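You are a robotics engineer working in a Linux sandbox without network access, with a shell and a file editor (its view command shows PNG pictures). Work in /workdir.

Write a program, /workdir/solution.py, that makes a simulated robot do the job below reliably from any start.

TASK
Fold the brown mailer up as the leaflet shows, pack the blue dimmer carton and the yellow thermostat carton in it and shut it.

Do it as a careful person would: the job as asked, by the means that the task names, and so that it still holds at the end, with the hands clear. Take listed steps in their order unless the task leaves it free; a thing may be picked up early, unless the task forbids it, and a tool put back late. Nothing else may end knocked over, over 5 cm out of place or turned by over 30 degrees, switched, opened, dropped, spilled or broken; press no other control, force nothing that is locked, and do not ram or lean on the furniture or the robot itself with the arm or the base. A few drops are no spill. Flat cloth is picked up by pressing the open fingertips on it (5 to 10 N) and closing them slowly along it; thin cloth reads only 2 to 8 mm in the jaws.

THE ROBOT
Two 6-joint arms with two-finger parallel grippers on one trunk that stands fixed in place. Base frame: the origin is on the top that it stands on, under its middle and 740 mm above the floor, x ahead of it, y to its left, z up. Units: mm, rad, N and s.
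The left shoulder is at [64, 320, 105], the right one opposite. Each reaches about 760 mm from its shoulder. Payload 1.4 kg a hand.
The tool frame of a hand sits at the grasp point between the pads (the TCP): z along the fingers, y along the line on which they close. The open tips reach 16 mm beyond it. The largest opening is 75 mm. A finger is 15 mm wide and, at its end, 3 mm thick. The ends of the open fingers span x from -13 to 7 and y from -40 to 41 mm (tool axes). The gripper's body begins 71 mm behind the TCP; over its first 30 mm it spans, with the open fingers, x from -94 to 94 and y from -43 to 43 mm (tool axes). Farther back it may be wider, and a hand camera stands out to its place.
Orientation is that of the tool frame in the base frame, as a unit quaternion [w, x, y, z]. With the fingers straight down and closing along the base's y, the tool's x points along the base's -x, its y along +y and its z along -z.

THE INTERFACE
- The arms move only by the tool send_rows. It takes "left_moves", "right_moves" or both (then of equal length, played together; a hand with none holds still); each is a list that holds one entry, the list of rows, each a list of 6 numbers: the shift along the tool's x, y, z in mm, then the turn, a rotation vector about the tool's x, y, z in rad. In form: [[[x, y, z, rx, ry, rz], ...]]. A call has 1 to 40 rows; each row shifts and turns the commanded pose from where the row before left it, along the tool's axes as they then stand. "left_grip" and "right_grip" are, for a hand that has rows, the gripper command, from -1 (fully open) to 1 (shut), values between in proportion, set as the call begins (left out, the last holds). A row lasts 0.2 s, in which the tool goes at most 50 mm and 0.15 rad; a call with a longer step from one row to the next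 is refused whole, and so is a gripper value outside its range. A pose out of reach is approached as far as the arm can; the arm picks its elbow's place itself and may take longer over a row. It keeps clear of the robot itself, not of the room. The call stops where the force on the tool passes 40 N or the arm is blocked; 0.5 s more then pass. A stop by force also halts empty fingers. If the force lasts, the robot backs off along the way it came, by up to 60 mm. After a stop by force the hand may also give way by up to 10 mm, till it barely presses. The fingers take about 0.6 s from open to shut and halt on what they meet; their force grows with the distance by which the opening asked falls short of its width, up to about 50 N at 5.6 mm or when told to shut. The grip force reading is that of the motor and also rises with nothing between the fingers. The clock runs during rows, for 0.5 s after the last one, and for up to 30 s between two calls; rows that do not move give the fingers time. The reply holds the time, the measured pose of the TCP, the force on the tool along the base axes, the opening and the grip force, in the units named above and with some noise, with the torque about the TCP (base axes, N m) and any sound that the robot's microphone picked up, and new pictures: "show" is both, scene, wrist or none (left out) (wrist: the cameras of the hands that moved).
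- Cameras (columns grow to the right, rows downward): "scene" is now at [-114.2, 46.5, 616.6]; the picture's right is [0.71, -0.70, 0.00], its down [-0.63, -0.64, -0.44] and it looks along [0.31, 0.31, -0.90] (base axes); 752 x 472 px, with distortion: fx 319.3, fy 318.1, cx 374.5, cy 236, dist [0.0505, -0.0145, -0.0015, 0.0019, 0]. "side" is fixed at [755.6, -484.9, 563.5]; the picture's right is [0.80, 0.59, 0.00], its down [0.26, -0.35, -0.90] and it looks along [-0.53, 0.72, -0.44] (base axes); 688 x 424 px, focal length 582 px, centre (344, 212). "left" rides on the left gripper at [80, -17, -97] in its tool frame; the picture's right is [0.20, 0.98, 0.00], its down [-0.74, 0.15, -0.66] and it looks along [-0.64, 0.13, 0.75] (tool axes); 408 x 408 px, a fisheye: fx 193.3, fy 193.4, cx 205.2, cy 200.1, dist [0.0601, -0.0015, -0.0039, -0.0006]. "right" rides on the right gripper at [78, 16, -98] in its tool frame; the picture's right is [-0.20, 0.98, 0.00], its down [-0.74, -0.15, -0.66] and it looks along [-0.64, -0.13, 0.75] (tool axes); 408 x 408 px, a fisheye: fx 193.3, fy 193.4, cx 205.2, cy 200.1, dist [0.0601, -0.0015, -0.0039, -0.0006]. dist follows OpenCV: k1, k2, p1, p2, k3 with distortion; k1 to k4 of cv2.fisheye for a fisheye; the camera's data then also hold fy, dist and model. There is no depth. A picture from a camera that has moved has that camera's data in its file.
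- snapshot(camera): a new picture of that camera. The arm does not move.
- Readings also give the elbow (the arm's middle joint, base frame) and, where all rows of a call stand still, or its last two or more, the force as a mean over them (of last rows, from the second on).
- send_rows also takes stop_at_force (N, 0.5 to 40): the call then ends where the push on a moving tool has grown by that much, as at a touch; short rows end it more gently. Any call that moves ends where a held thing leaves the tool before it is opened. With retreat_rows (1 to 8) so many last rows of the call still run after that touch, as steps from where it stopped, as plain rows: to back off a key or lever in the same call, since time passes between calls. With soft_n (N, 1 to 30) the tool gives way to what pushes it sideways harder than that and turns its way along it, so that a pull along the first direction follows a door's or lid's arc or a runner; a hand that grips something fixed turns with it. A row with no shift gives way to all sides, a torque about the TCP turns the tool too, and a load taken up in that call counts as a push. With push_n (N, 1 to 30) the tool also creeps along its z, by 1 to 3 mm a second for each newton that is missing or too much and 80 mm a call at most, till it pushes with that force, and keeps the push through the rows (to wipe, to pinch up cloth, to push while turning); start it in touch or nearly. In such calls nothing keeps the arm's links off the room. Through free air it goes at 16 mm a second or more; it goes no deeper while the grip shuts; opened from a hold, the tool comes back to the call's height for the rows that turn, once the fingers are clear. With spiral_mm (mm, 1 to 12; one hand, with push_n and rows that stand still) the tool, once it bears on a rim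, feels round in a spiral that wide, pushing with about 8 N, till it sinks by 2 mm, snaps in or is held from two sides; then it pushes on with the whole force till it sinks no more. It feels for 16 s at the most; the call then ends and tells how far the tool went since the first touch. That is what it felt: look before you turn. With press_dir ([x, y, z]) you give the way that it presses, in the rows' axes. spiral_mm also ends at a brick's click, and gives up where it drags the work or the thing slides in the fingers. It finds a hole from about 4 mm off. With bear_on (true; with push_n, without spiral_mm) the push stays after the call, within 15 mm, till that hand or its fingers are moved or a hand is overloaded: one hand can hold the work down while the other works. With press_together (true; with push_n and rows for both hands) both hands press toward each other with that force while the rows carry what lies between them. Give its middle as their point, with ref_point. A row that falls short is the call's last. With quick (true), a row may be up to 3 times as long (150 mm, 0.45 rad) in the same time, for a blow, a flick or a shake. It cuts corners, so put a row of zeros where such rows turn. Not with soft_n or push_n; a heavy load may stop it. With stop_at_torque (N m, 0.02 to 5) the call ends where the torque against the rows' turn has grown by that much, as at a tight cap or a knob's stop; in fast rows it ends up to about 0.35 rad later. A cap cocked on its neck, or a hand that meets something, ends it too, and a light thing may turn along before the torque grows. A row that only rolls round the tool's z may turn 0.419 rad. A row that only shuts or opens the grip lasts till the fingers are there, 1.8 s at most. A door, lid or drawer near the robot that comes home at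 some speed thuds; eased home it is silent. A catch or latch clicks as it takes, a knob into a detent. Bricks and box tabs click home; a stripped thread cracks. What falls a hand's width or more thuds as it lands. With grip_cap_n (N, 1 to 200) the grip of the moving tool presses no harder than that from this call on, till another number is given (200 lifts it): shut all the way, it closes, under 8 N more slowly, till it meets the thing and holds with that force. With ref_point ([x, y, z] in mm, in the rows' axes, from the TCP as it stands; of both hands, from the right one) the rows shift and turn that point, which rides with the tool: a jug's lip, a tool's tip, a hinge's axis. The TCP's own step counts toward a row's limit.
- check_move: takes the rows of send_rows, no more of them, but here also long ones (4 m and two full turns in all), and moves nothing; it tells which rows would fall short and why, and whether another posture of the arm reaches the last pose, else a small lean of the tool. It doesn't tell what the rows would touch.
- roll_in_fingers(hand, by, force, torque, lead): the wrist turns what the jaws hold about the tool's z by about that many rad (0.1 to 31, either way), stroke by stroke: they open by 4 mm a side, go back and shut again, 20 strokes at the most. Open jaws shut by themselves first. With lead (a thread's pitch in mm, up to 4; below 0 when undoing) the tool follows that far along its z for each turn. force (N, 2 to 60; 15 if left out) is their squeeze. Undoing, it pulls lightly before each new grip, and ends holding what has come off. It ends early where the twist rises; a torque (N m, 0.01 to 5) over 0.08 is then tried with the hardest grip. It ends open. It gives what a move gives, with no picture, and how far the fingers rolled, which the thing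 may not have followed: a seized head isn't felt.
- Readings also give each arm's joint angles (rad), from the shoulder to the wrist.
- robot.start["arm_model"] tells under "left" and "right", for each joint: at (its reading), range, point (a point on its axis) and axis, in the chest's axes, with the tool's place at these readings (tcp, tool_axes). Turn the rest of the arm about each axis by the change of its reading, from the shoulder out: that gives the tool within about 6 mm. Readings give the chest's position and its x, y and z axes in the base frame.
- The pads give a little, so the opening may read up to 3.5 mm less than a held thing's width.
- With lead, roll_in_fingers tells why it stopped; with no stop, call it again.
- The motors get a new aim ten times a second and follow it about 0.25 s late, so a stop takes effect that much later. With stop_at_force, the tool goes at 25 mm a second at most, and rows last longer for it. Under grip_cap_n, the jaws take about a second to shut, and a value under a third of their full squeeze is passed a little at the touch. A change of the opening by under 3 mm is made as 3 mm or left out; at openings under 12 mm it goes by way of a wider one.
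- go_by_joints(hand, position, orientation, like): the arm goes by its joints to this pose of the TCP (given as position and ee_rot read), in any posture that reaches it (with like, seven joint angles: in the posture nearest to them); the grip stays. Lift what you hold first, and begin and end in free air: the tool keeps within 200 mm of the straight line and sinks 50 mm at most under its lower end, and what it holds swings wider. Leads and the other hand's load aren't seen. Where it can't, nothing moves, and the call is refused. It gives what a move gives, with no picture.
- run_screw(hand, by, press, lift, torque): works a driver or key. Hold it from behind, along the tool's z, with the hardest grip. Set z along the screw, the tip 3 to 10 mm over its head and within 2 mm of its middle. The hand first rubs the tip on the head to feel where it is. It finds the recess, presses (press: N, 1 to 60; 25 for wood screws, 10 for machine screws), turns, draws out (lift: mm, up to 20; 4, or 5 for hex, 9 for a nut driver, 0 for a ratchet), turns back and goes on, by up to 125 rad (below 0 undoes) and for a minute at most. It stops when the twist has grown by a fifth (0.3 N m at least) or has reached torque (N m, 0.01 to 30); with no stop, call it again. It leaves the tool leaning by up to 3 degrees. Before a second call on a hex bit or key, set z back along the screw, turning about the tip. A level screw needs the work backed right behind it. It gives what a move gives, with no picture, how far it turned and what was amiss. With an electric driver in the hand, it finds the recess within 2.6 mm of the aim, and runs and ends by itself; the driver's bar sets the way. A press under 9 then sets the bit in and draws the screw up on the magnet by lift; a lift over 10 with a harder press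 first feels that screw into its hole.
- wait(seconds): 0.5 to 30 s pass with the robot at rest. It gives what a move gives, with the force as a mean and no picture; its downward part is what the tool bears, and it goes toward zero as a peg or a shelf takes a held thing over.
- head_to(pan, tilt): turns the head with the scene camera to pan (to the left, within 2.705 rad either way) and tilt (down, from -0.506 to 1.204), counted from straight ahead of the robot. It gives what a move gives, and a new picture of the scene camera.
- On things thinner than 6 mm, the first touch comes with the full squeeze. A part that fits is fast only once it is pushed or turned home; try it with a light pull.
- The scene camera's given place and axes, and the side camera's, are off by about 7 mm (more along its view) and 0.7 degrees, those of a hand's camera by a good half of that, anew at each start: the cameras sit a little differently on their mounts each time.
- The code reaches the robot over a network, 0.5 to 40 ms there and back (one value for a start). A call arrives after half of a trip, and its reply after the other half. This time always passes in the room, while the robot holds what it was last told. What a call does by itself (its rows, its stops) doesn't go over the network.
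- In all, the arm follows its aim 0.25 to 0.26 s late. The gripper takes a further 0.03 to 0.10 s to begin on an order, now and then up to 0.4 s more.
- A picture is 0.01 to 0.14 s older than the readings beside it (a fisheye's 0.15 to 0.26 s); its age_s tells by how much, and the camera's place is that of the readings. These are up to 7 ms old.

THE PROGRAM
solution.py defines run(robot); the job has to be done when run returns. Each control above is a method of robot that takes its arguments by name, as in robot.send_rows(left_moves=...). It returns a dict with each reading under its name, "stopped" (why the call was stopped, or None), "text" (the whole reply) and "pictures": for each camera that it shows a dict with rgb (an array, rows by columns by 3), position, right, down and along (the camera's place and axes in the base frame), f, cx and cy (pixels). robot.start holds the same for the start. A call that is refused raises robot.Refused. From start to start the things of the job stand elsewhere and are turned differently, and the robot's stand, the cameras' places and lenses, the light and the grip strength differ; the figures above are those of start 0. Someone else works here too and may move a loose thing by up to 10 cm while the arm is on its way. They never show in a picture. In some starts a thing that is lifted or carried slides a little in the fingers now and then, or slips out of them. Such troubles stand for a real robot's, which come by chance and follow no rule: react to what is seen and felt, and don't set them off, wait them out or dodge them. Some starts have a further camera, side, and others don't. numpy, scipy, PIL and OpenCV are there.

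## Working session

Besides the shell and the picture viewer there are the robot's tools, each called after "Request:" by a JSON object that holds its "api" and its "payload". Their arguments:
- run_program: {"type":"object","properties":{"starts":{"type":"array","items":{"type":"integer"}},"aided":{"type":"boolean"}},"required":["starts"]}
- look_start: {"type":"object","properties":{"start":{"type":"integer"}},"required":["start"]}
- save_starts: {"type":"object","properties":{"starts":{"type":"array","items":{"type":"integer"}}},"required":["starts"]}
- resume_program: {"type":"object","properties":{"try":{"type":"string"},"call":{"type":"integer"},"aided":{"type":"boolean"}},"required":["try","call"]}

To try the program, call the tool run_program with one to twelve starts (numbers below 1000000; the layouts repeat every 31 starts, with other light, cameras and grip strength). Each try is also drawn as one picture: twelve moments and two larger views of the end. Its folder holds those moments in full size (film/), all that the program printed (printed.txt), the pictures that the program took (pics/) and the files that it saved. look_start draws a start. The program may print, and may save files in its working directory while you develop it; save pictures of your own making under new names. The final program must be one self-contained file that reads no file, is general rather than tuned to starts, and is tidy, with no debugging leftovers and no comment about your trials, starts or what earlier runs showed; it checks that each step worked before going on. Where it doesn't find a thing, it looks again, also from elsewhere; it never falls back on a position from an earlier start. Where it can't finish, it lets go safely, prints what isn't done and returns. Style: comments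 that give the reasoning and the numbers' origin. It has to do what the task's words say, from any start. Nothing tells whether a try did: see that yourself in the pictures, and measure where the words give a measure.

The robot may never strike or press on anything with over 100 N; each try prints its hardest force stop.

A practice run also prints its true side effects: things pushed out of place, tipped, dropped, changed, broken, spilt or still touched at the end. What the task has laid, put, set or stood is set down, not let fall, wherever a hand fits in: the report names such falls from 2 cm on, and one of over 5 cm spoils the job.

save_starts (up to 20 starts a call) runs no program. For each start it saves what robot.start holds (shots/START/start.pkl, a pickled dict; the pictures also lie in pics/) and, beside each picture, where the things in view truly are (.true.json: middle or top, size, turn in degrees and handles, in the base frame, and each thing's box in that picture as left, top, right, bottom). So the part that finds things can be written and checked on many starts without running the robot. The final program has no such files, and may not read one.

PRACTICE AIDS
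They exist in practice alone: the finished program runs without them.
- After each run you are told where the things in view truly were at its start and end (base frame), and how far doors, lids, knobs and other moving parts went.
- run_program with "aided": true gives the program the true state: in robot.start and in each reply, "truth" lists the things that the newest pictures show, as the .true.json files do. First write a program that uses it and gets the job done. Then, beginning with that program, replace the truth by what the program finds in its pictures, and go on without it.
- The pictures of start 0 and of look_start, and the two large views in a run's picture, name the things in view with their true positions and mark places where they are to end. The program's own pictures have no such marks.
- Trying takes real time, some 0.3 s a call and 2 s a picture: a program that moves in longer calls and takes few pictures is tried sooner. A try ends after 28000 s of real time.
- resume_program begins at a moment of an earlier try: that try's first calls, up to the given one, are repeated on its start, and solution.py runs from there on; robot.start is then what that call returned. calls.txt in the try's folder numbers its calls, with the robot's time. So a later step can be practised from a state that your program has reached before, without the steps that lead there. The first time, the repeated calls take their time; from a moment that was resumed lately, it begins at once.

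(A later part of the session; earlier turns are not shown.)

```bash
cd /workdir; cat dev/full.py; cat tmp/lg.py; cat tmp/pr.py; cat tmp/cr.py
```

```text
# dev hooks for the whole job
import builtins
def print(*a): P('##',*a); builtins.print(*a) if str(a[0]).startswith(('Not done','The mailer is')) else None
SH={'front':'f','back':'b','lid':'l','tuck':'t'}
def short(n): return SH.get(n) or ''.join(w[0] for w in n[:-1].split())+n[-1]
def truth_angles(r):
    out={}
    for n,v in r.T.items():
        if 'now' not in v: continue
        w=n.split(); sd={'right':'+','left':'-'}.get(w[0],''); k=' '.join(w[1:] if sd else w)
        k={'front wall':'front','back wall':'back','tuck flap':'tuck','outer wall':'outer','wall top':'top','inner wall':'inner','lid wing':'wing'}.get(k,k)
        out[k+sd]=v['now']
    return out
def _seen(b,m,doubt,shown):
    r=b.robot; T=truth_angles(r); s=f'{r.n} t{r.t:.0f} seen {m.pose[:2].round()} {wrap(m.pose[2])/RAD:.0f} d{doubt:.3f} s{shown:.2f}'
    if hasattr(r,'M'): e=m.pose-r.pose(); s+=f" e{e[:2]} {wrap(e[2])/RAD:.1f}"+(f" TILT{r.M['tilt']}" if r.M['tilt']>2 else '')
    import sys
    if sys._getframe(1).f_code.co_name=='look':
        fixed=[n for sd in m.locked for n in side_creases(sd)]
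        s+=' '+' '.join(f"{short(n)}{a:.0f}"+(f"({T[n]:.0f})" if n in T and abs(T[n]-a)>4 else '') for n,a in m.angles.items() if n!='floor' and n not in fixed and max(abs(a),abs(T.get(n,0)))>6)
        if m.locked: s+=f' L{sorted(m.locked)}'
    else: s='   '+s
    P(s)
Body.seen=_seen
Body.surveyed=lambda b,S:P('survey',[S.count(a) for a in (None,*b.arms)],*[a.offset/([RAD]*6+[1]*3) for a in b.arms],b.head_shift,((S.poses[-1]-b.robot.pose()+[0,0,np.pi])%[1e9,1e9,2*np.pi]*[0,0,1/RAD]-[0,0,180])[2:] if hasattr(b.robot,'M') else '',(S.poses[-1]-b.robot.pose())[:2] if hasattr(b.robot,'M') else '')
Body.planned=lambda b,step,cost,goal,least:P(f'   plan {step.name}: here {cost:.2f}'+('' if goal is None else f' -> {(goal*[1,1,1/RAD]).round()} {least:.2f}')+f' cpu{time.process_time():.0f}')
def _begin(b,step):
    r=b.robot; r.tag=step.name; P(f'== {r.n} t{r.t:.0f} {step.name} #{len(step.tried_at)}')
    j=r.job; pickle.dump(dict(n=r.n,arms=[(a.offset,a.mount,a.command) for a in b.arms],head=b.head_shift,m=vars(j.mailer),room=vars(j.room),cartons=[vars(c) for c in j.cartons],step=step.name),open(f'state{r.n}.pkl','wb'))
Body.begin=_begin
def _cs(b,c,exp):
    t=b.robot.T.get(c.name); P(f'   carton {c.colour} {c.pose[:2]} {c.pose[2]/RAD:.0f} foot{c.foot} w{c.size[0]} vs head {(c.pose-exp)*[1,1,1/RAD]}',c.pose[:2]-t['centre'][:2] if t else '')
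Body.carton_seen=_cs
NOTES=(); LATEST=1e11
def _note(b,tag,*a):
    r=b.robot
    if r.tag.startswith(NOTES):
        r.rep('      '+tag,*[a for a in b.arms if a.pose()[0][2]<108 or abs(a.pose()[0][1])<300])
Body.note=_note; Rehearsal.note=lambda *a:None
_Job=Job
class Job(_Job):
    def __init__(s,r): P('wall',time.strftime('%H:%M:%S')); assert time.time()<LATEST; super().__init__(r); r.job=s; r.body=s.body
run=main(run)
Rehearsal.variant=lambda b:0
def _variant(b):
    v=int(abs(b.robot.start['right_position'][2])*10)%2; P('   variant','AB'[v]); return v
Body.variant=_variant
# lg.py RUN a b : readings of calls a..b in mailer axes, with the true hinges
import sys,pickle,glob,os,re; sys.path.insert(0,'/workdir'); os.chdir('/workdir/tmp')
from solution import *
import builtins; print=builtins.print
d=(glob.glob(f'../runs/{sys.argv[1]}') or sorted(glob.glob(f'../runs/{sys.argv[1]}*')))[-1]; log=pickle.load(open(d+'/log.pkl','rb')); a,b=int(sys.argv[2]),int(sys.argv[3]); M=None; H={}; last={}
st=pickle.load(open('../shots/0/start.pkl','rb')); arms={n:Arm(n,st) for n in('left','right')}
f=lambda v:','.join(f'{x:.0f}' for x in v).replace('-0,','0,')
for e in log:
    r=e['reply']
    for t in r.get('truth') or []:
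        if t['name']=='brown mailer': M=vec(*t['centre'][:2],t['yaw']*RAD); H['M']=f"{f(t['centre'][:2])},{t['yaw']:.0f}"+(f" tilt{t['tilt']}" if t['tilt']>1 else '')
        elif 'now' in t: H[''.join(w[0] for w in t['name'].split()[2:])]=f"{t['now']:.0f}".replace('-0','0')
    for A in arms.values(): A.read(r)
    if a<=e['n']<=b:
        s=f"{e['n']} t{r.get('t',0):.0f} {'' if e['name']=='send_rows' else e['name'][:4]}"
        for n,A in arms.items():
            A.command,A.offset,_=e['cmd'][n]; p=A.pose()[0]; fr=M if M is not None else np.zeros(3)
            t=f" | {n[0]} {f(within(fr,p))} e{f(rot_z(-fr[2])@(p-A.aim()[0]))} F{f(rot_z(-fr[2])@A.force)} w{A.opening:.0f}"+(f" g{r[n+'_gripper_force']:.0f}" if r.get(n+'_gripper_force',0)>2 and A.opening>.8 else '')
            key=np.r_[p,A.opening,A.aim()[0],r.get(n+'_gripper_force',0)/3]
            if (abs(p[1])<330 or p[2]<100) and (n not in last or abs(key-last[n]).max()>2): s+=t; last[n]=key
        ch={k:v for k,v in H.items() if last.get(k,'0')!=v}; last.update(ch)
        print(s,'|',' '.join(f'{k}={v}' for k,v in ch.items()),r.get('heard') or '',(r.get('stopped') or '')[:50])
# statistics of the prise: state at the edge, and after the lift
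import sys,pickle,glob,os; sys.path.insert(0,'/workdir'); os.chdir('/workdir/tmp')
from solution import *
import builtins; print=builtins.print
st=pickle.load(open('../shots/0/start.pkl','rb'))
f=lambda v:','.join(f'{x:.1f}' for x in v)
for d in sorted(sum((glob.glob(f'../runs/{a}*') for a in sys.argv[2:]),[])):
    log=pickle.load(open(d+'/log.pkl','rb')); arms={n:Arm(n,st) for n in('left','right')}; M=None; rows=[]
    for e in log:
        r=e['reply']; H={}
        for t in r.get('truth') or []:
            if t['name']=='brown mailer': M=vec(*t['centre'][:2],t['yaw']*RAD); H['tilt']=t['tilt']
            elif 'now' in t: H[''.join(w[0] for w in t['name'].split()[2:])]=t['now']
        for A in arms.values(): A.read(r)
        if not e['cmd'] or not e['tag'].startswith(sys.argv[1]): continue
        S={}
        for n,A in arms.items():
            A.command,A.offset,_=e['cmd'][n]; p,R=A.pose(); Rm=rot_z(-M[2])
            S[n]=(within(M,p),Rm@(p-A.aim()[0]),Rm@A.force,Rm@R[:,2],np.hypot(*(p-A.shoulder)[:2]))
        rows.append((e['n'],S,H))
    for (n0,S0,H0),(n1,S1,H1),(n2,S2,H2) in zip(rows,rows[1:],rows[2:]):
        for n in S1:
            p,e,F,z,r=S1[n]; ax=1 if sys.argv[1]=='raise the back' else 0
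            edge=121.3 if ax else 223
            if abs(abs(p[ax])-edge)<9 and p[2]<8 and abs(e[ax])>25 and S0[n][0][2]<5:
                q,e2,F2,z2,_=S2[n]; sg=-np.sign(p[ax])
                print(d[8:],n1,n[0],f'r{r:.0f} z0 {S0[n][0][2]:.1f} F{S0[n][2][2]:.0f} edge',f(p),'e',f(e),'F',f(F),f'lean{np.degrees(z[ax]*sg):.1f},{np.degrees(z[1-ax]):.1f}','->',f'e{e2[ax]:.0f} lean{np.degrees(z2[ax]*sg):.0f}','tilt',H2.get('tilt'),'fw',H2.get('fw'), 'SLIP' if abs(e2[ax])<12 else '')
# crease steps: per call, hand radius from the outer crease and the three creases
import sys,pickle,glob,os; sys.path.insert(0,'/workdir'); os.chdir('/workdir/tmp')
from solution import *
import builtins; print=builtins.print
st=pickle.load(open('../shots/0/start.pkl','rb')); a,b=int(sys.argv[1]),int(sys.argv[2])
for d in sorted(sum((glob.glob(f'../runs/{a}*') for a in sys.argv[3:]),[])):
    log=pickle.load(open(d+'/log.pkl','rb')); arms={n:Arm(n,st) for n in('left','right')}; M=None; H={}; rows=[]
    for e in log:
        r=e['reply']
        for t in r.get('truth') or []:
            if t['name']=='brown mailer': M=vec(*t['centre'][:2],t['yaw']*RAD)
            elif 'now' in t: H[''.join(w[0] for w in t['name'].split()[2:])]=t['now']
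        for A in arms.values(): A.read(r)
        if not e['cmd'] or not e['tag'].startswith('crease'): continue
        n=e['tag'].split()[2]; A=arms[n]; A.command,A.offset,_=e['cmd'][n]; p,R=A.pose(); q=within(M,p); sg=np.sign(q[0]); z=rot_z(-M[2])@R[:,2]
        o=H.get(n[0]+'ow',0); u=vec(abs(q[0])-93.3,q[2]-1.5); er=rot_z(-M[2])@(p-A.aim()[0])
        rows.append((e['n'],n[0],A.opening,f"{e['n']}: r{u@(cosd(o),sind(o)):.0f},{u@(-sind(o),cosd(o)):.0f} e{er[0]*sg:.0f},{er[2]:.0f} a{np.degrees(np.arctan2(-z[2],-z[0]*sg)):.0f} w{A.opening:.0f} {o:.0f}/{H.get(n[0]+'wt',0):.0f}/{H.get(n[0]+'iw',0):.0f}"))
    for k,row in enumerate(rows):
        if 11<row[2]<17 and not 11<rows[k-1][2]<17 and rows[k-1][2]<4: print(d.split('start')[-1].ljust(3),row[1],' | '.join(r[3] for r in rows[k+a:k+b]).replace('-0','0'))
```

```bash
cd /workdir; cut -c1-170 runs/091_start5/out.txt | grep -v "^   [0-9]* t[0-9]* seen\|^survey\|plan.*here [0-9.]* cpu" | head -60; python3 tmp/lg.py 091_start5 80 140
```

```text
wall 03:18:24
   plan raise the back wall: here inf -> [285. -15. 196.] 0.30 cpu5
35 t80 seen [179. -51.] 131 d0.000 s0.96 e[1.5 0.6] -0.1 
== 77 t168 raise the back wall #1
   variant A
## a flap could not be lifted by its edge
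108 t237 seen [278. -17.] -169 d0.000 s1.00 e[1.2 0.6] -0.2 f35
== 108 t237 raise the back wall #2
## the fingers missed the tuck
  !! call 128 raise the back wall: left hand out of reach, approached as far as the arm can: row 1 (row 1: the arm can't take that pose from this posture; short by 0.0 mm
134 t292 seen [286. -61.] -173 d0.000 s1.00 e[1.6 0.4] -0.5 f24
== 134 t292 raise the back wall #3
## the fingers missed the tuck
158 t349 seen [289. -93.] -175 d0.000 s1.00 e[2.4 0.3] -0.4 f37 t-8
   plan raise the back wall: here 0.82 -> [300.   5. 196.] 0.36 cpu36
== 166 t374 raise the back wall #4
## the fingers missed the tuck
190 t422 seen [297. -19.] -163 d0.000 s1.00 e[ 2.3 -0.1] -0.7 f37 t-9
== 190 t422 raise the back wall #5
## the fingers missed the tuck
214 t477 seen [303. -48.] -165 d0.000 s1.00 e[1.6 0.3] -0.1 f37
## could not raise the back wall
## Not done: raise the back wall; raise the front wall; fold the left ears in; fold the right ears in; crease the left side wall; crease the right side wall; roll the lef
calls 214 t 477.1 cpu 51 03:34:17
80 t178 head | l -57,-152,45 e-1,-3,-2 F2,-2,0 w0 | r -20,95,53 e1,2,4 F1,2,0 w0 | M=275,-14,-168  
81 t179  | r -22,93,17 e-1,0,5 F0,2,4 w0 |   
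82 t182  | r -15,96,-2 e-31,-11,40 F1,4,22 w0 |   
83 t183  | l -57,-134,9 e-1,0,0 F-2,0,3 w0 |   
84 t185  | l -58,-133,-3 e-2,0,6 F0,0,7 w0 |   
85 t188  | l -59,-120,1 e14,-62,-14 F-1,-9,5 w0 |   
86 t191  | l -72,-25,120 e-5,-2,-1 F1,-2,-1 w0 | M=275,-14,-169 fw=-1 row=1  
87 t194  | l -55,-142,24 e-1,1,-2 F-2,2,1 w0 |   
88 t195  | l -55,-110,29 e-1,-3,-1 F3,-4,-0 w56 |   
89 t196  | l -57,-107,13 e-4,0,-0 F-2,0,3 w56 |   
90 t198  | l -57,-107,6 e-3,0,10 F-2,0,10 w56 |   
91 t201  | l -57,-91,7 e13,-56,-17 F-3,-10,5 w57 g4 |   
92 t204  | l -68,-1,125 e-4,-2,-3 F3,-3,-2 w56 | M=276,-14,-169 fw=6  
93 t207  | l -56,-142,31 e-3,1,1 F1,0,1 w56 |   
94 t208  | l -54,-137,26 e-2,-2,-0 F1,-2,1 w0 |   
95 t209  | l -55,-135,10 e-2,0,1 F-1,0,1 w0 |   
96 t211  | l -55,-135,1 e-2,0,10 F-2,0,11 w0 |   
97 t215  | l -57,-121,2 e15,-67,-22 F-1,-11,6 w0 |   
98 t217  | l -70,-24,121 e-3,-4,-3 F4,-5,-5 w0 | fw=35  
99 t220  | l -53,-143,26 e-1,0,0 F1,-1,1 w0 |   
100 t222  |   
101 t223  | l -54,-143,26 e0,0,-0 F-1,1,0 w20 |   
102 t225  | l -53,-153,86 e-3,-1,-5 F1,2,-3 w20 |   
103 t226  | r -17,95,0 e-1,-1,2 F1,1,-1 w0 |   
104 t228  | r -18,88,3 e-2,-4,5 F0,0,0 w20 | M=277,-18,-169  
105 t229  | r -10,102,62 e0,-3,0 F-1,-1,0 w20 |   
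106 t232  | rwt=-1  
107 t236  |   
108 t237 head |   
109 t246  | r -20,95,52 e0,4,3 F1,1,-0 w0 |   
110 t250  | l -57,-123,69 e-4,-1,-4 F4,0,-1 w50 |   
111 t251 head |   
112 t252  | r -23,93,18 e-2,1,6 F0,0,1 w0 |   
113 t255  | r -15,96,-1 e-30,-10,40 F-1,6,21 w0 |   
114 t256  | l -56,-116,85 e-2,0,-5 F2,-1,-3 w50 |   
115 t257  | l -54,-115,39 e0,1,0 F0,0,2 w72 |   
116 t258  | l -53,-90,28 e0,0,-2 F-4,-2,3 w50 |   
117 t261  | l -54,-56,95 e-1,-9,-13 F6,-6,-4 w50 | M=277,-19,-169 tilt14 fw=57 row=0 low=1 bw=14  
118 t262  | l -53,-70,77 e0,-12,-16 F0,-6,1 w6 g52 | M=277,-18,-169 tilt9 fw=66 row=1 bw=9  
119 t266  | l -51,-104,34 e-19,5,34 F3,-19,17 w2 g52 | r -14,95,-1 e-28,-2,40 F-2,6,23 w0 | M=284,-27,-173 fw=36 bw=0  
120 t270  | l -52,-107,32 e-17,14,32 F0,-4,10 w2 g52 | r -24,285,113 e1,-2,3 F4,-6,-2 w0 | M=281,-39,-174 fw=33 low=0  
121 t271  | l -50,-116,16 e-33,34,38 F-1,-4,10 w5 g52 | M=283,-56,-173 fw=18 row=0  
122 t272  | r -10,248,93 e-1,0,4 F3,-3,0 w0 |   
123 t274  | r -12,246,45 e-3,0,6 F0,-2,1 w72 | fw=17  
124 t275  | r -8,222,33 e-1,1,2 F-4,6,-1 w50 |   
125 t278  | r -4,158,133 e-1,1,2 F-2,2,1 w50 |   
126 t279  | r -5,166,121 e-1,-2,4 F0,-1,1 w0 |   
127 t281  | l -53,-113,26 e-5,10,11 F1,-2,3 w4 g52 | M=285,-62,-173 fw=25  
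128 t282  | l -53,-112,32 e-6,13,16 F0,0,1 w23 | M=286,-63,-173 fw=35  
129 t283 go_b | l -52,-120,21 e-4,4,6 F-1,1,2 w23 | fw=25  
130 t284  | M=285,-63,-173 fw=24  
131 t286  | l -42,-153,66 e0,-1,-4 F0,1,-2 w23 | M=284,-61,-172 fw=26  
132 t288  | rwt=0  
133 t292  |   
134 t292 head |   
135 t302  | r -21,95,52 e0,3,3 F-1,0,1 w0 |   
136 t306  | l -57,-131,55 e-2,0,1 F2,-1,1 w50 |   
137 t307 head |   
138 t309  | r -23,93,17 e-3,1,5 F1,0,4 w0 |   
139 t312  | r -16,95,-1 e-30,-9,35 F-2,4,21 w0 |   
140 t312  | l -56,-117,87 e-1,-1,-2 F1,0,-3 w50 |   
```

```bash
cd /workdir; for s in 39 34 35 38 23 14 46 2 31 42 56; do echo "--- $s"; grep -m1 variant runs/091_start$s/out.txt; n=$(grep -m1 "raise the back wall #1" runs/091_start$s/out.txt | awk '{print $2}'); [ -n "$n" ] && python3 tmp/lg.py 091_start$s $((n+6)) $((n+17)) | cut -c1-150; done
```

```text
--- 39
   variant B
72 t149  | l -53,-111,32 e2,-2,1 F0,-1,-0 w56 | r -19,92,-1 e-33,-10,41 F-1,4,23 w0 | M=282,-12,-164  
73 t150  | l -55,-109,16 e-1,0,2 F2,-2,2 w56 |   
74 t152  | l -55,-108,2 e-1,1,7 F-1,0,6 w56 |   
75 t155  | l -52,-92,7 e17,-57,-16 F-2,-9,5 w56 g4 |   
76 t158  | l -53,-62,123 e11,-51,-4 F0,-11,4 w56 g4 | M=285,-23,-164 tilt37 low=3 row=3 fw=9 bw=36  
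77 t161  | l -55,-145,31 e-1,0,1 F0,1,1 w56 | M=282,-12,-164 tilt7 low=1 row=1 fw=1 bw=7  
78 t163  | l -54,-116,89 e0,1,-1 F-2,0,-2 w56 |   
79 t164  | l -54,-114,40 e0,2,1 F0,-1,4 w72 |   
80 t166  | l -53,-91,31 e2,0,1 F1,-2,1 w50 |   
81 t168  | l -51,-62,101 e3,-6,-7 F1,-4,-2 w50 | M=285,-21,-164 tilt32 low=2 row=2 fw=3 bw=32  
82 t169  | l -52,-71,86 e2,-3,-7 F-2,2,0 w2 g59 | M=285,-21,-164 tilt34 fw=5 bw=34  
83 t173  | l -51,-82,19 e-7,14,20 F-3,0,4 w2 g60 | M=283,-11,-164 low=1 fw=38 bw=0  
--- 34
   variant B
64 t135  | l -56,-108,31 e1,-1,0 F0,0,-0 w56 | r -22,94,-1 e-31,-11,34 F0,3,22 w0 | M=285,-56,-171  
65 t136  | l -57,-107,16 e0,0,2 F-2,0,2 w56 |   
66 t138  | l -58,-108,1 e-1,-1,6 F-3,2,6 w56 |   
67 t142  | l -55,-90,7 e13,-57,-14 F0,-8,3 w56 g4 |   
68 t144  | l -57,-63,121 e7,-55,-3 F1,-11,4 w56 g4 | M=287,-67,-171 tilt36 low=3 fw=9 bw=36 row=3  
69 t147  | l -57,-143,30 e-1,0,-0 F-1,1,1 w56 | M=286,-56,-171 tilt7 low=1 fw=1 bw=7 row=1  
70 t149  | l -57,-117,88 e-1,-2,-1 F-7,2,2 w56 |   
71 t151  | l -58,-117,39 e-2,-2,0 F0,1,1 w72 |   
72 t152  | l -55,-93,28 e1,-4,-2 F2,-2,1 w50 |   
73 t154  | l -56,-61,101 e0,-8,-8 F1,-3,0 w50 | M=287,-64,-171 tilt32 low=2 fw=4 bw=32 row=2  
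74 t156  | l -57,-71,88 e0,-4,-5 F-1,1,0 w2 g58 | M=287,-66,-171 tilt35 fw=5 bw=34  
75 t159  | l -54,-83,20 e-9,12,22 F-3,1,3 w2 g58 | M=286,-55,-172 low=1 fw=38 bw=1  
--- 35
   variant B
65 t144  | l -55,-109,30 e1,-2,-1 F0,-1,0 w56 | r -21,95,-1 e-32,-14,40 F0,4,22 w0 | M=311,-36,-176  
66 t145  | l -57,-108,15 e-1,-1,1 F-3,0,1 w56 |   
67 t147  | l -57,-108,1 e-1,-1,6 F-1,0,6 w56 |   
68 t150  | l -56,-90,7 e10,-53,-11 F-1,-9,0 w57 g4 |   
69 t153  | l -56,-61,122 e6,-50,-1 F4,-13,2 w57 g3 | M=312,-48,-176 tilt37 fw=9 bw=36 row=4  
70 t156  | l -56,-145,31 e0,-1,0 F-2,1,1 w56 | M=311,-37,-176 tilt7 fw=1 bw=7 row=2  
71 t158  | l -56,-117,87 e0,-1,-3 F-4,1,0 w56 |   
72 t159  | l -57,-115,40 e-1,0,1 F-1,0,1 w72 |   
73 t160  | l -55,-91,31 e1,-1,1 F1,-1,0 w50 |   
74 t163  | l -56,-63,101 e1,-9,-7 F-1,-3,-1 w50 | M=311,-45,-176 tilt32 fw=4 bw=32 row=3  
75 t164  | l -55,-72,89 e1,-4,-4 F0,-1,2 w2 g50 | M=312,-47,-176 tilt35 bw=35  
76 t168  | l -55,-84,19 e-8,9,20 F-7,-2,3 w2 g50 | M=312,-36,-176 fw=38 bw=0  
--- 38
   variant B
74 t166  | l 22,97,0 e33,-15,41 F-1,5,23 w0 | r 56,-109,30 e0,-3,-1 F-1,-2,-0 w56 | M=280,13,-9  
75 t167  | r 57,-107,15 e1,-1,1 F1,-1,3 w56 |   
76 t169  | r 57,-107,2 e1,-1,7 F1,0,6 w56 |   
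77 t172  | r 57,-90,6 e-13,-55,-15 F-2,-11,-1 w57 g5 |   
78 t175  | r 57,-61,120 e-8,-52,-6 F0,-10,5 w57 g4 | M=282,24,-9 tilt36 fw=9 row=3 bw=36 low=3  
79 t178  | r 56,-143,32 e1,0,2 F1,0,1 w56 | M=281,14,-9 tilt7 fw=1 row=1 bw=7 low=1  
80 t180  | r 55,-114,89 e0,1,-1 F5,0,3 w56 |   
81 t182  | r 55,-114,39 e0,0,0 F1,1,1 w72 |   
82 t183  | r 53,-90,30 e-1,-1,-1 F-3,-2,1 w50 |   
83 t185  | r 54,-59,102 e-1,-7,-6 F-1,-3,-1 w50 | M=282,22,-9 tilt33 fw=3 row=2 bw=32  
84 t187  | r 55,-70,89 e0,-3,-4 F0,-1,1 w2 g57 | M=282,24,-9 tilt35 fw=4 bw=35  
85 t190  | r 54,-81,19 e8,11,19 F1,-1,5 w2 g58 | M=281,12,-9 fw=39 row=1 bw=0  
--- 23
   variant B
64 t144  | l -53,-108,32 e2,-1,1 F3,-2,1 w56 | r -18,96,-1 e-31,-19,38 F-1,4,24 w0 | M=314,-44,175  
65 t145  | l -54,-108,15 e1,-1,2 F-1,0,2 w56 |   
66 t147  | l -56,-107,2 e-1,0,6 F-2,1,5 w56 |   
67 t150  | l -55,-89,6 e5,-51,-6 F-3,-7,5 w57 g4 |   
68 t153  | l -54,-60,123 e3,-49,4 F-3,-8,6 w57 g4 | M=313,-56,175 tilt37 fw=9 bw=37 row=4  
69 t156  | l -55,-146,30 e1,-2,-1 F-3,1,1 w56 | M=314,-45,175 tilt8 fw=1 bw=8 row=2  
70 t158  | l -54,-116,88 e1,0,-2 F-7,0,1 w56 |   
71 t160  | l -54,-115,42 e1,0,3 F0,0,2 w72 |   
72 t161  | l -54,-90,33 e1,0,3 F3,-2,1 w50 |   
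73 t163  | l -54,-61,103 e0,-7,-5 F0,-3,-0 w50 | M=313,-53,175 tilt33 fw=3 bw=32 row=3  
74 t165  | l -55,-71,90 e0,-3,-3 F-1,0,1 w2 g48 | M=313,-55,175 tilt35 fw=4 bw=35  
75 t168  | l -53,-84,23 e-6,8,24 F-1,0,4 w2 g48 | M=314,-44,174 tilt2 fw=36 lbe=1 bw=2  
--- 14
   variant B
83 t164  | l -53,-108,30 e1,-2,-0 F2,-3,-0 w56 | r -18,96,-3 e-31,-12,38 F0,4,21 w0 | M=282,-13,-167  
84 t165  | l -54,-107,15 e0,-1,2 F-1,0,1 w56 |   
85 t167  | l -54,-107,2 e-1,-1,7 F0,-1,6 w56 |   
86 t170  | l -54,-89,6 e16,-56,-17 F0,-9,2 w56 g4 |   
87 t173  | l -55,-59,122 e11,-50,-6 F1,-10,3 w56 g4 | M=285,-25,-167 tilt37 fw=8 row=2 bw=37  
88 t176  | l -52,-143,29 e1,0,-1 F-1,1,-0 w56 | M=283,-14,-167 tilt8 fw=1 row=1 bw=8  
89 t178  | l -52,-115,88 e1,1,-2 F-1,2,3 w56 |   
90 t179  | l -52,-114,38 e1,1,-0 F1,-1,2 w72 |   
91 t180  | l -51,-91,28 e2,-2,-2 F1,-1,1 w50 |   
92 t183  | l -51,-59,102 e2,-6,-7 F2,-3,1 w50 | M=285,-22,-167 tilt32 fw=3 row=2 bw=32  
93 t184  | l -52,-70,89 e1,-4,-4 F1,0,1 w2 g56 | M=285,-23,-167 tilt35 fw=5 bw=34  
94 t188  | l -51,-81,20 e-8,12,20 F-2,0,4 w2 g56 | M=283,-12,-167 fw=39 bw=0  
--- 46
   variant B
73 t182  | l -57,-110,31 e1,-2,0 F3,-4,-1 w56 | r -23,93,-0 e-27,-9,26 F0,3,22 w0 | M=255,-108,-176  
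74 t183  | l -58,-107,15 e-1,1,2 F-1,1,3 w56 |   
75 t185  | l -59,-108,3 e-1,0,8 F-1,0,6 w56 |   
76 t188  | l -58,-91,6 e11,-59,-17 F1,-8,3 w57 g5 |   
77 t191  | l -58,-62,122 e7,-54,-3 F-4,-5,6 w56 g4 | M=256,-120,-176 tilt37 fw=9 row=3 low=3 bw=36  
78 t194  | l -56,-144,28 e1,-1,-2 F-1,2,0 w56 | M=255,-108,-176 tilt7 fw=1 low=2 bw=7  
79 t196  | l -57,-116,87 e0,0,-3 F-4,2,2 w56 |   
80 t197  | l -57,-115,41 e0,1,2 F-1,0,3 w72 |   
81 t198  | l -56,-92,29 e2,-1,-1 F4,-3,1 w50 |   
82 t201  | l -56,-61,101 e2,-6,-7 F1,-3,-1 w50 | M=256,-117,-176 tilt32 fw=3 row=2 bw=32  
83 t202  | l -56,-72,87 e1,-3,-6 F-1,1,0 w2 g60 | M=256,-118,-176 tilt34 fw=5 bw=34  
84 t206  | l -55,-82,21 e-8,16,27 F-1,0,4 w2 g61 | M=256,-107,-176 fw=38 low=1 bw=1  
--- 2
   variant B
64 t142  | l 15,92,-2 e28,-9,30 F0,3,21 w0 | r 52,-109,30 e1,-1,-1 F1,-1,1 w56 | M=208,37,-23  
65 t143  | r 52,-107,14 e1,1,0 F1,-1,5 w56 |   
66 t145  | r 52,-107,2 e1,1,7 F1,-1,7 w56 |   
67 t149  | r 53,-92,6 e-14,-70,-27 F1,-8,2 w57 g4 |   
68 t151  | r 54,-62,121 e-8,-59,-14 F2,-9,4 w57 g4 | M=213,48,-23 tilt36 low=2 row=2 bw=36 fw=9  
69 t154  | r 52,-141,31 e2,4,1 F-1,2,2 w56 | M=209,38,-23 tilt11 bw=11 fw=1  
70 t156  | r 51,-115,89 e1,2,-0 F-3,1,-0 w56 | M=209,38,-23 tilt12 bw=12  
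71 t158  | r 51,-116,39 e0,1,0 F1,-2,4 w72 |   
72 t159  | r 50,-94,26 e-1,-1,-4 F0,-3,-0 w50 | M=209,39,-23 tilt12 lfe=16  
73 t162  | r 49,-62,98 e-1,-7,-10 F1,-3,-1 w50 | M=212,45,-23 tilt31 lfe=3 bw=31 fw=3  
74 t163  | r 50,-71,86 e-1,-3,-7 F0,2,1 w2 g60 | M=212,46,-23 tilt33 bw=33 fw=6  
75 t166  | r 48,-82,20 e6,23,27 F0,-1,4 w2 g60 | M=209,36,-23 row=1 lfe=22 bw=0 fw=39  
--- 31
--- 42
   variant A
73 t151  | l 18,94,-1 e33,-8,44 F0,4,24 w0 | r 53,-135,11 e1,0,2 F1,-1,2 w0 | M=284,11,-17  
74 t152  | r 53,-134,-4 e1,1,5 F0,0,5 w0 |   
75 t156  | r 53,-121,2 e-18,-64,-14 F0,-9,5 w0 |   
76 t158  | r 53,-89,121 e-11,-55,-0 F0,-10,5 w0 | M=288,23,-17 tilt38 fw=10 low=2 bw=38  
77 t162  | r 52,-142,28 e1,2,2 F0,1,0 w0 | M=285,11,-17 tilt8 fw=0 low=1 bw=8  
78 t164  | r 51,-117,90 e0,0,0 F-1,1,3 w0 |   
79 t165  | r 52,-115,42 e0,0,3 F-1,-1,3 w72 |   
80 t166  | r 50,-90,31 e-1,0,1 F-1,-3,0 w50 |   
81 t169  | r 51,-60,103 e-2,-6,-6 F-1,-3,-1 w50 | M=287,20,-17 tilt33 fw=3 low=2 bw=33  
82 t170  | r 50,-71,89 e-2,-3,-4 F1,0,2 w2 g51 | M=288,21,-17 tilt35 fw=4 bw=35  
83 t174  | r 50,-82,20 e8,14,22 F1,-1,6 w2 g50 | M=285,10,-17 fw=39 bw=1  
84 t178  | l 2,311,109 e1,0,-1 F-2,-2,-4 w0 | low=1 bw=7  
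--- 56
   variant A
64 t137  | l 16,94,-1 e31,-15,40 F0,5,23 w0 | r 55,-137,12 e1,-2,3 F2,1,1 w0 | M=288,11,-9 row=-1  
65 t139  | r 55,-136,-4 e1,-1,5 F-1,-1,3 w0 |   
66 t142  | r 55,-121,2 e-14,-59,-11 F-4,-12,3 w0 |   
67 t144  | r 57,-89,120 e-8,-52,1 F-1,-10,4 w0 | M=290,23,-9 tilt38 fw=9 bw=38 low=3  
68 t148  | r 52,-145,28 e2,-1,2 F0,1,1 w0 | M=289,11,-8 tilt8 fw=0 bw=8 low=1  
69 t150  | r 53,-117,88 e1,-1,-2 F1,1,-2 w0 | M=289,11,-9 tilt8  
70 t151  | r 52,-116,40 e0,-1,1 F-5,2,1 w72 |   
71 t152  | r 52,-91,31 e0,-1,1 F0,-2,2 w50 |   
72 t155  | r 52,-63,103 e0,-8,-5 F-1,-3,-1 w50 | M=290,20,-9 tilt33 fw=3 bw=32 low=2  
73 t156  | r 52,-73,92 e0,-4,-1 F-1,-2,1 w2 g59 | M=290,21,-8 tilt36 fw=4 row=0 bw=35  
74 t159  | r 50,-85,21 e9,9,20 F2,-1,4 w2 g59 | M=290,10,-8 fw=38 bw=0  
75 t164  | l 1,311,110 e-2,0,-0 F-1,-2,-0 w0 | bw=6 low=1  
```

```bash
cd /workdir; grep -n "MAST\|FEET" src/a_geom.py; grep -n -A14 "def body_gap" src/a_geom.py; ls runs/091_start5 runs/091_start5/film | head -40; python3 tmp/pr.py "raise the back" 08 091 | cut -c1-170 | grep -i "slip"
```

```text
122:def body_gap(q, shoulder):
123-    """How far (mm) the hand is from its own arm and from the head's mast."""
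124-    p, R = forward(q, shoulder)
125-    balls, out = HAND_BALLS[:, :3] @ R.T + p, vec(np.cos(q[0]), np.sin(q[0]), 0)
126-    pivot = shoulder + 20 * out
127-    elbow = pivot + 264 * (np.sin(q[1]) * out + np.cos(q[1]) * UP)
128-    rods = ((shoulder - 105 * UP, pivot, 58), (pivot, elbow, 45), (vec(25, 0, 0), vec(-181, 0, 612), 50))
129-    return min((to_segment(balls, a, b) - HAND_BALLS[:, 3]).min() - radius for a, b, radius in rods)
130-
131-
132-def arm_balls(q, shoulder, opening):
133-    """Balls (x, y, z, radius) that wrap the whole arm: fingers, the plate that they run on, motor, camera, links."""
134-    p, R = forward(q, shoulder)
135-    w, camera = opening / 2, -17 * np.sign(shoulder[1])
136-    half = vec([0, w + 1, 9, 7], [-7, w + 3, -8, 12], [-14, w + 5, -32, 18], [-10, w + 8, -56, 18], [-48, w + 5, -50, 16],
runs/091_start5:
calls.txt
film
film.png
log.pkl
out.txt
pics
printed.txt
solution.py
state108.pkl
state134.pkl
state166.pkl
state190.pkl
state77.pkl

runs/091_start5/film:
00_0s.png
01_17s.png
02_43s.png
03_80s.png
04_112s.png
05_145s.png
06_201s.png
07_266s.png
08_344s.png
09_381s.png
10_436s.png
11_477s.png
084_start2 141 r r229 z0 1.0 F11 edge 50.3,-130.0,3.7 e -15.8,-80.6,-22.5 F 1.9,-16.2,6.1 lean4.4,3.0 -> e-11 lean16 tilt 61 fw 5.2 SLIP
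084_start2 146 r r231 z0 1.1 F12 edge 49.7,-128.0,5.6 e -16.4,-78.7,-20.5 F 2.8,-16.3,7.0 lean4.8,2.9 -> e-11 lean16 tilt 61 fw 5.1 SLIP
084_start2 151 r r233 z0 1.1 F13 edge 52.1,-127.0,5.8 e -14.6,-76.8,-20.3 F 1.0,-14.4,7.6 lean5.1,3.4 -> e-11 lean16 tilt 61 fw 4.9 SLIP
088_start2 74 r r208 z0 -2.7 F9 edge 50.2,-123.9,2.0 e -18.4,-78.1,-24.1 F 0.2,-7.9,-1.1 lean3.9,3.1 -> e-2 lean18 tilt 0 fw -0.4 SLIP
088_start2 79 r r208 z0 1.1 F14 edge 51.8,-123.5,1.9 e -16.8,-77.8,-24.2 F -0.2,-10.8,-0.8 lean4.4,3.4 -> e-3 lean18 tilt 1 fw 20.9 SLIP
088_start2 84 r r211 z0 0.7 F14 edge 50.4,-120.0,2.2 e -16.8,-74.7,-24.0 F 0.5,-9.4,4.6 lean5.3,3.3 -> e-3 lean18 tilt 13 fw 57.0 SLIP
088_start5 78 l r307 z0 -3.1 F6 edge -56.7,-121.4,1.5 e 15.3,-60.5,-13.0 F 0.0,-9.6,4.0 lean4.5,-3.2 -> e-3 lean16 tilt 0 fw -0.6 SLIP
088_start5 83 l r306 z0 0.7 F10 edge -55.8,-121.5,1.8 e 16.3,-60.5,-12.6 F -1.2,-10.3,5.6 lean4.3,-3.2 -> e-3 lean16 tilt 0 fw -0.7 SLIP
088_start5 88 l r307 z0 0.8 F9 edge -57.1,-120.2,2.1 e 14.8,-60.2,-12.3 F -3.6,-7.3,6.2 lean4.1,-3.2 -> e-4 lean16 tilt 0 fw 0.5 SLIP
088_start5 93 l r307 z0 1.5 F10 edge -56.9,-120.5,1.7 e 15.0,-60.5,-12.8 F -0.2,-9.6,4.3 lean4.1,-3.4 -> e-4 lean15 tilt 0 fw 16.2 SLIPTraceback (most recent call last):
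  File "/workdir/tmp/pr.py", line 8, in <module>
    log=pickle.load(open(d+'/log.pkl','rb')); arms={n:Arm(n,st) for n in('left','right')}; M=None; rows=[]
                    ~~~~^^^^^^^^^^^^^^^^^^^
FileNotFoundError: [Errno 2] No such file or directory: '../runs/089_start0/log.pkl'
```

```bash
cd /workdir; sed -n 150,253p src/a_geom.py
```

```text
def gap_between(a, b):
    return (cdist(a[:, :3], b[:, :3]) - a[:, 3:] - b[:, 3]).min()


# ------------------------------------------------------------------ cameras

def tints(colour):
    """log(R/G) and log(G/B), which hardly change with the light's strength or with shade."""
    logs = np.log(colour + 6)
    return logs[..., 0] - logs[..., 1], logs[..., 1] - logs[..., 2]


TOP_TINT = vec(-.19, .13)                # of the green top in neutral light; card is then at (0.18, 0.26)


def balanced(colour):
    """A picture without its colour cast, which is judged by the commonest green in it."""
    pixels = colour[::4, ::4][colour[::4, ::4, 1] > 60]
    red, yellow = tints(pixels)
    red, yellow = red[yellow - red > .2], yellow[yellow - red > .2]      # grey stays under that in any cast
    counts = np.histogram2d(red, yellow, 40, [(-.5, -.1), (-.1, .3)])[0]
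    peak = np.unravel_index(cv2.GaussianBlur(counts, (0, 0), 2).argmax(), counts.shape) * vec(.01, .01) + (-.495, -.095)
    top = np.hypot(red - peak[0], yellow - peak[1]) < .06
    if top.sum() < 300:
        return colour
    cast = vec(np.median(red[top]), np.median(yellow[top])) - TOP_TINT
    return np.maximum((colour + 6) * np.exp([-cast[0], 0, cast[1]]) - 6, 0).astype(np.float32)


class View:
    """A picture with its lens, the best known place of its camera, and balls round the arms as they then stood."""

    def __init__(self, picture, balls=()):
        self.balls = balls
        self.fisheye = picture.get('model') == 'fisheye'
        self.dist = picture.get('dist', [0] * 5)
        self.focal = vec(picture['f'], picture.get('fy', picture['f']))
        self.centre = vec(picture['cx'], picture['cy'])
        u, _, v = np.linalg.svd(np.array([picture[k] for k in ('right', 'down', 'along')]).T)
        self.R, self.t = self.given = u @ v, np.array(picture['position'], float)
        self.smooth = balanced(cv2.GaussianBlur(picture['rgb'].astype(np.float32), (0, 0), .7))

    def project(self, points, shift=None):
        """Pixels of points; far outside the picture for those that the lens cannot see."""
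        R, t = (self.R, self.t) if shift is None else self.shifted(shift)
        c, d = (np.asarray(points, float) - t) @ R, self.dist
        if self.fisheye:
            r = np.hypot(c[..., 0], c[..., 1]) + 1e-9
            angle = np.arctan2(r, c[..., 2])
            a2 = angle * angle
            k = angle * (1 + a2 * (d[0] + a2 * (d[1] + a2 * (d[2] + a2 * d[3])))) / r
            x, y, seen = c[..., 0] * k, c[..., 1] * k, angle < 1.3
        else:
            z = np.maximum(c[..., 2], 1e-3)
            x, y = c[..., 0] / z, c[..., 1] / z
            r2 = x * x + y * y
            k, seen = 1 + r2 * (d[0] + r2 * (d[1] + r2 * d[4])), r2 < 2.6
            x, y = (x * k + 2 * d[2] * x * y + d[3] * (r2 + 2 * x * x),
                    y * k + d[2] * (r2 + 2 * y * y) + 2 * d[3] * x * y)
        return np.where(seen[..., None], np.stack([x, y], -1) * self.focal + self.centre, -1e4)

    def shifted(self, shift):
        """The camera's pose after a small move: three mm, then three turns as mm at 200 mm."""
        return rot(shift[3:] / 200) @ self.R, self.t + shift[:3]

    def move(self, shift):
        self.R, self.t = self.shifted(shift)

    def jacobian(self, points, normals):
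        """How far the points' pixels go along `normals` for each part of a small camera move."""
        uv = self.project(points)
        return np.array([((self.project(points, e) - uv) * normals).sum(1) for e in np.eye(6) * .01]).T / .01

    def across(self, points, tangents, outward):
        """Pixels of edge points and the edge's normals in the picture, pointing outward."""
        uv = self.project(points)
        along = self.project(points + tangents) - uv
        n = np.c_[along[:, 1], -along[:, 0]]
        n /= np.linalg.norm(n, axis=1)[:, None] + 1e-9
        return uv, n * np.sign(((self.project(points + outward) - uv) * n).sum(1))[:, None]


def remounted(given, shift):
    """A camera's pose when it sits off on its mount by a small move in its own axes."""
    R, t = given
    return R @ rot(shift[3:] / 200), t + R @ shift[:3]


def sample(image, uv, outside=0.):
    return map_coordinates(image, [uv[..., 1], uv[..., 0]], order=1, cval=outside)


def profiles(image, uv, normals, reach, outside=0.):
    """The image across each edge point, at every half pixel up to `reach`."""
    s = np.arange(-reach, reach + .01, .5)
    return s, sample(image, uv[:, None] + normals[:, None] * s[:, None], outside)


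def peaks(s, strength, least):
    """Where each profile's edge strength peaks (the centroid of the peak), and whether it does."""
    k, top = strength.argmax(1), strength.max(1)
    w = np.clip(strength - top[:, None] / 2, 0, None) * (abs(np.arange(len(s)) - k[:, None]) < 4)
    return (w * s).sum(1) / (w.sum(1) + 1e-9), (top > least) & (k > 0) & (k < len(s) - 1)
```

View /workdir/runs/091_start5/film/06_201s.png

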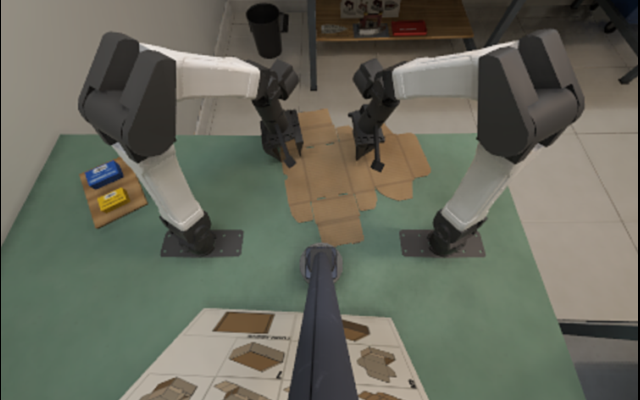

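```bash
cd /workdir; grep -n "^MAST\|^FEET" src/*.py; ls runs/091_start5/pics | head -40; python3 tmp/lg.py 091_start5 140 215 | cut -c1-150 | grep -v "^[0-9]* t[0-9]* [a-z]* *|  *$"
```

```text
src/b4_room.py:5:MAST = np.c_[np.linspace((25, 0, 0), (-181, 0, 612), 24), np.full(24, 32)]                 # as balls
src/b4_room.py:6:FEET = vec((25, 0, 0, 48), *((60, y + dy, 0, 55) for y in (-300, 300) for dy in (-70, 0, 70)))   # the mast's and the arms' plates
000_left.json
000_left.png
000_right.json
000_right.png
000_scene.json
000_scene.png
000_side.json
000_side.png
001_scene.json
001_scene.png
002_scene.json
002_scene.png
003_scene.json
003_scene.png
007_scene.json
007_scene.png
009_left.json
009_left.png
012_left.json
012_left.png
014_left.json
014_left.png
019_right.json
019_right.png
021_right.json
021_right.png
024_right.json
024_right.png
027_scene.json
027_scene.png
028_scene.json
028_scene.png
029_scene.json
029_scene.png
030_scene.json
030_scene.png
034_scene.json
034_scene.png
040_scene.json
040_scene.png
140 t312  | l -56,-117,87 e-1,-1,-2 F1,0,-3 w50 | r -16,95,-1 e-30,-9,35 F-2,3,21 w0 | M=284,-61,-172 fw=26  
141 t314  | l -55,-115,41 e0,0,2 F0,0,2 w72 |   
142 t315  | l -52,-92,30 e2,-2,-1 F3,-2,0 w50 |   
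143 t318  | l -53,-57,99 e1,-10,-10 F2,-4,-2 w50 | M=284,-63,-172 tilt16 fw=52 row=1 low=1 bw=16  
144 t319  | l -53,-88,65 e1,-29,-28 F-2,-10,2 w3 g52 | M=284,-62,-172 tilt10 fw=40 low=2 bw=10  
145 t322  | l -51,-98,31 e-10,3,34 F2,-17,16 w2 g52 | r -17,94,-1 e-29,-6,35 F0,6,21 w0 | M=286,-64,-174 fw=38 low=0 bw=0  
146 t326  | l -51,-99,31 e-10,13,33 F1,-5,9 w2 g52 | M=285,-75,-175 fw=36 row=0 bw=1  
147 t328  | l -49,-95,35 e-30,49,63 F1,-5,15 w3 g52 | M=287,-92,-175 fw=46 bw=2  
148 t329  | r -6,257,94 e-2,2,4 F-3,4,0 w0 |   
149 t331  | r -5,255,44 e-1,1,6 F0,0,2 w72 |   
150 t332  | r -3,231,32 e-1,2,2 F-4,6,-2 w50 |   
151 t335  | r -1,166,134 e-2,2,2 F-1,2,1 w50 |   
152 t336  | r -2,175,122 e-2,-1,5 F-1,0,0 w0 |   
153 t338  | l -53,-92,41 e-3,3,6 F-1,0,0 w2 g52 | M=287,-93,-175 fw=48  
154 t339  | l -50,-94,38 e-1,1,4 F0,-1,-1 w22 | M=287,-93,-175 tilt2 fw=35  
155 t341  | l -41,-130,84 e0,0,-2 F0,0,-1 w22 |   
159 t358  | r 0,265,53 e0,0,4 F-1,2,0 w0 |   
160 t363  | l -58,-51,51 e0,-1,2 F1,-2,-1 w0 |   
162 t366  | l -57,-50,17 e1,-1,5 F-2,3,3 w0 | r -2,266,18 e-2,1,6 F0,0,4 w0 |   
163 t368  | l -58,-50,5 e-1,0,11 F-2,3,6 w0 | r -3,267,0 e-2,2,6 F0,1,2 w0 | M=287,-93,-175 bw=1 l=-1  
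164 t371  | l -78,-60,2 e-1,28,14 F0,4,6 w0 | r -16,251,3 e2,3,8 F8,-1,3 w0 | M=286,5,-159 fw=33 l=-2 tf=1  
165 t373  | l -77,-60,45 e1,0,-1 F0,1,-2 w0 | r -17,252,47 e-1,1,-0 F0,-1,-1 w0 |   
167 t377  | r -21,94,53 e0,2,4 F1,0,-0 w0 |   
168 t380  | l -53,-120,73 e2,1,1 F-2,-1,3 w50 |   
170 t382  | r -23,93,17 e-2,2,5 F-1,0,1 w0 |   
171 t385  | r -19,94,1 e-36,-5,50 F-2,4,22 w0 | M=285,5,-159 l=0  
172 t386  | l -55,-117,88 e1,-1,-2 F1,1,-6 w50 |   
173 t388  | l -54,-115,41 e1,0,2 F0,-1,5 w72 |   
174 t389  | l -53,-92,29 e2,-2,-1 F1,-2,0 w50 |   
175 t391  | l -54,-56,100 e1,-8,-9 F1,-3,-1 w50 | M=286,3,-159 tilt18 fw=53 row=1 low=2 bw=17  
176 t393  | l -53,-87,59 e1,-29,-34 F-1,-11,3 w3 g52 | M=286,5,-159 tilt8 fw=44 bw=8  
177 t396  | l -51,-98,27 e-12,8,28 F2,-19,16 w2 g52 | r -18,93,2 e-35,1,51 F0,5,24 w0 | M=291,-1,-161 fw=38 low=1 bw=0  
178 t400  | l -53,-99,29 e-13,15,30 F0,-5,9 w2 g52 | r -16,295,115 e-1,0,5 F3,-3,-1 w0 | M=291,-9,-162 fw=36 row=0 low=0 bw=2  
179 t402  | l -51,-95,32 e-27,47,52 F2,-7,15 w3 g52 | M=294,-18,-162 fw=48  
180 t403  | r -5,263,95 e-1,1,5 F-4,3,1 w0 |   
181 t404  | r -7,262,45 e-3,2,7 F0,0,1 w72 |   
182 t406  | r -3,237,32 e0,2,1 F-4,3,0 w50 | l=-1  
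183 t408  | r -1,174,133 e0,3,2 F-1,2,0 w50 |   
184 t410  | r -1,182,123 e0,0,6 F1,-1,1 w0 |   
185 t412  | l -53,-92,39 e-3,4,7 F1,0,1 w2 g52 | M=295,-19,-162 fw=49  
186 t413  | l -52,-92,39 e-2,4,6 F-1,0,1 w22 | M=295,-19,-162 tilt2 fw=36  
187 t415  | l -41,-129,83 e0,0,-3 F-1,2,-4 w22 | fw=35  
191 t432  | r -22,96,52 e-1,3,3 F1,1,-1 w0 |   
192 t435  | l -57,-120,72 e-2,0,-0 F0,1,0 w50 |   
194 t438  | r -23,96,17 e-2,3,5 F0,1,1 w0 |   
195 t441  | r -19,96,2 e-36,-4,48 F-1,4,23 w0 | l=0  
196 t442  | l -56,-116,87 e0,-1,-3 F3,-3,-4 w50 |   
197 t443  | l -56,-113,42 e-1,1,3 F0,-1,3 w72 |   
198 t444  | l -54,-90,29 e1,-1,-1 F0,-2,1 w50 |   
199 t447  | l -54,-56,99 e0,-9,-9 F1,-4,-1 w50 | M=296,-22,-162 tilt18 fw=51 bw=18  
200 t448  | l -54,-86,63 e1,-29,-30 F-2,-11,3 w3 g52 | M=295,-20,-162 tilt11 fw=38 bw=11  
201 t451  | l -51,-97,28 e-10,4,30 F6,-20,20 w2 g52 | r -20,95,2 e-35,-2,48 F0,7,25 w0 | M=298,-22,-164 fw=39 bw=0 lbe=1  
202 t456  | l -52,-99,28 e-11,13,30 F1,-6,8 w2 g52 | r -17,299,113 e-2,2,3 F4,-3,-2 w0 | M=298,-32,-165 fw=37 bw=2  
203 t457  | l -52,-94,33 e-26,50,57 F1,-5,16 w3 g52 | M=301,-47,-165 fw=47 bw=3  
204 t458  | r -9,260,96 e-3,2,6 F3,-2,-0 w0 |   
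205 t460  | r -8,260,46 e-3,2,7 F-1,1,2 w72 |   
206 t461  | r -5,236,33 e-1,4,2 F-4,3,0 w50 | bw=2 l=-1  
207 t464  | r -4,170,134 e-2,2,3 F-2,2,-0 w50 |   
208 t465  | r -5,178,123 e-3,-1,6 F0,-1,0 w0 |   
209 t467  | l -54,-91,38 e-2,3,5 F-1,1,1 w2 g53 | fw=48 bw=3  
210 t468  | l -52,-94,36 e-1,1,3 F1,-1,0 w22 | M=301,-48,-165 fw=35  
211 t470  | l -43,-131,83 e0,-2,-3 F0,1,-1 w22 |   
```

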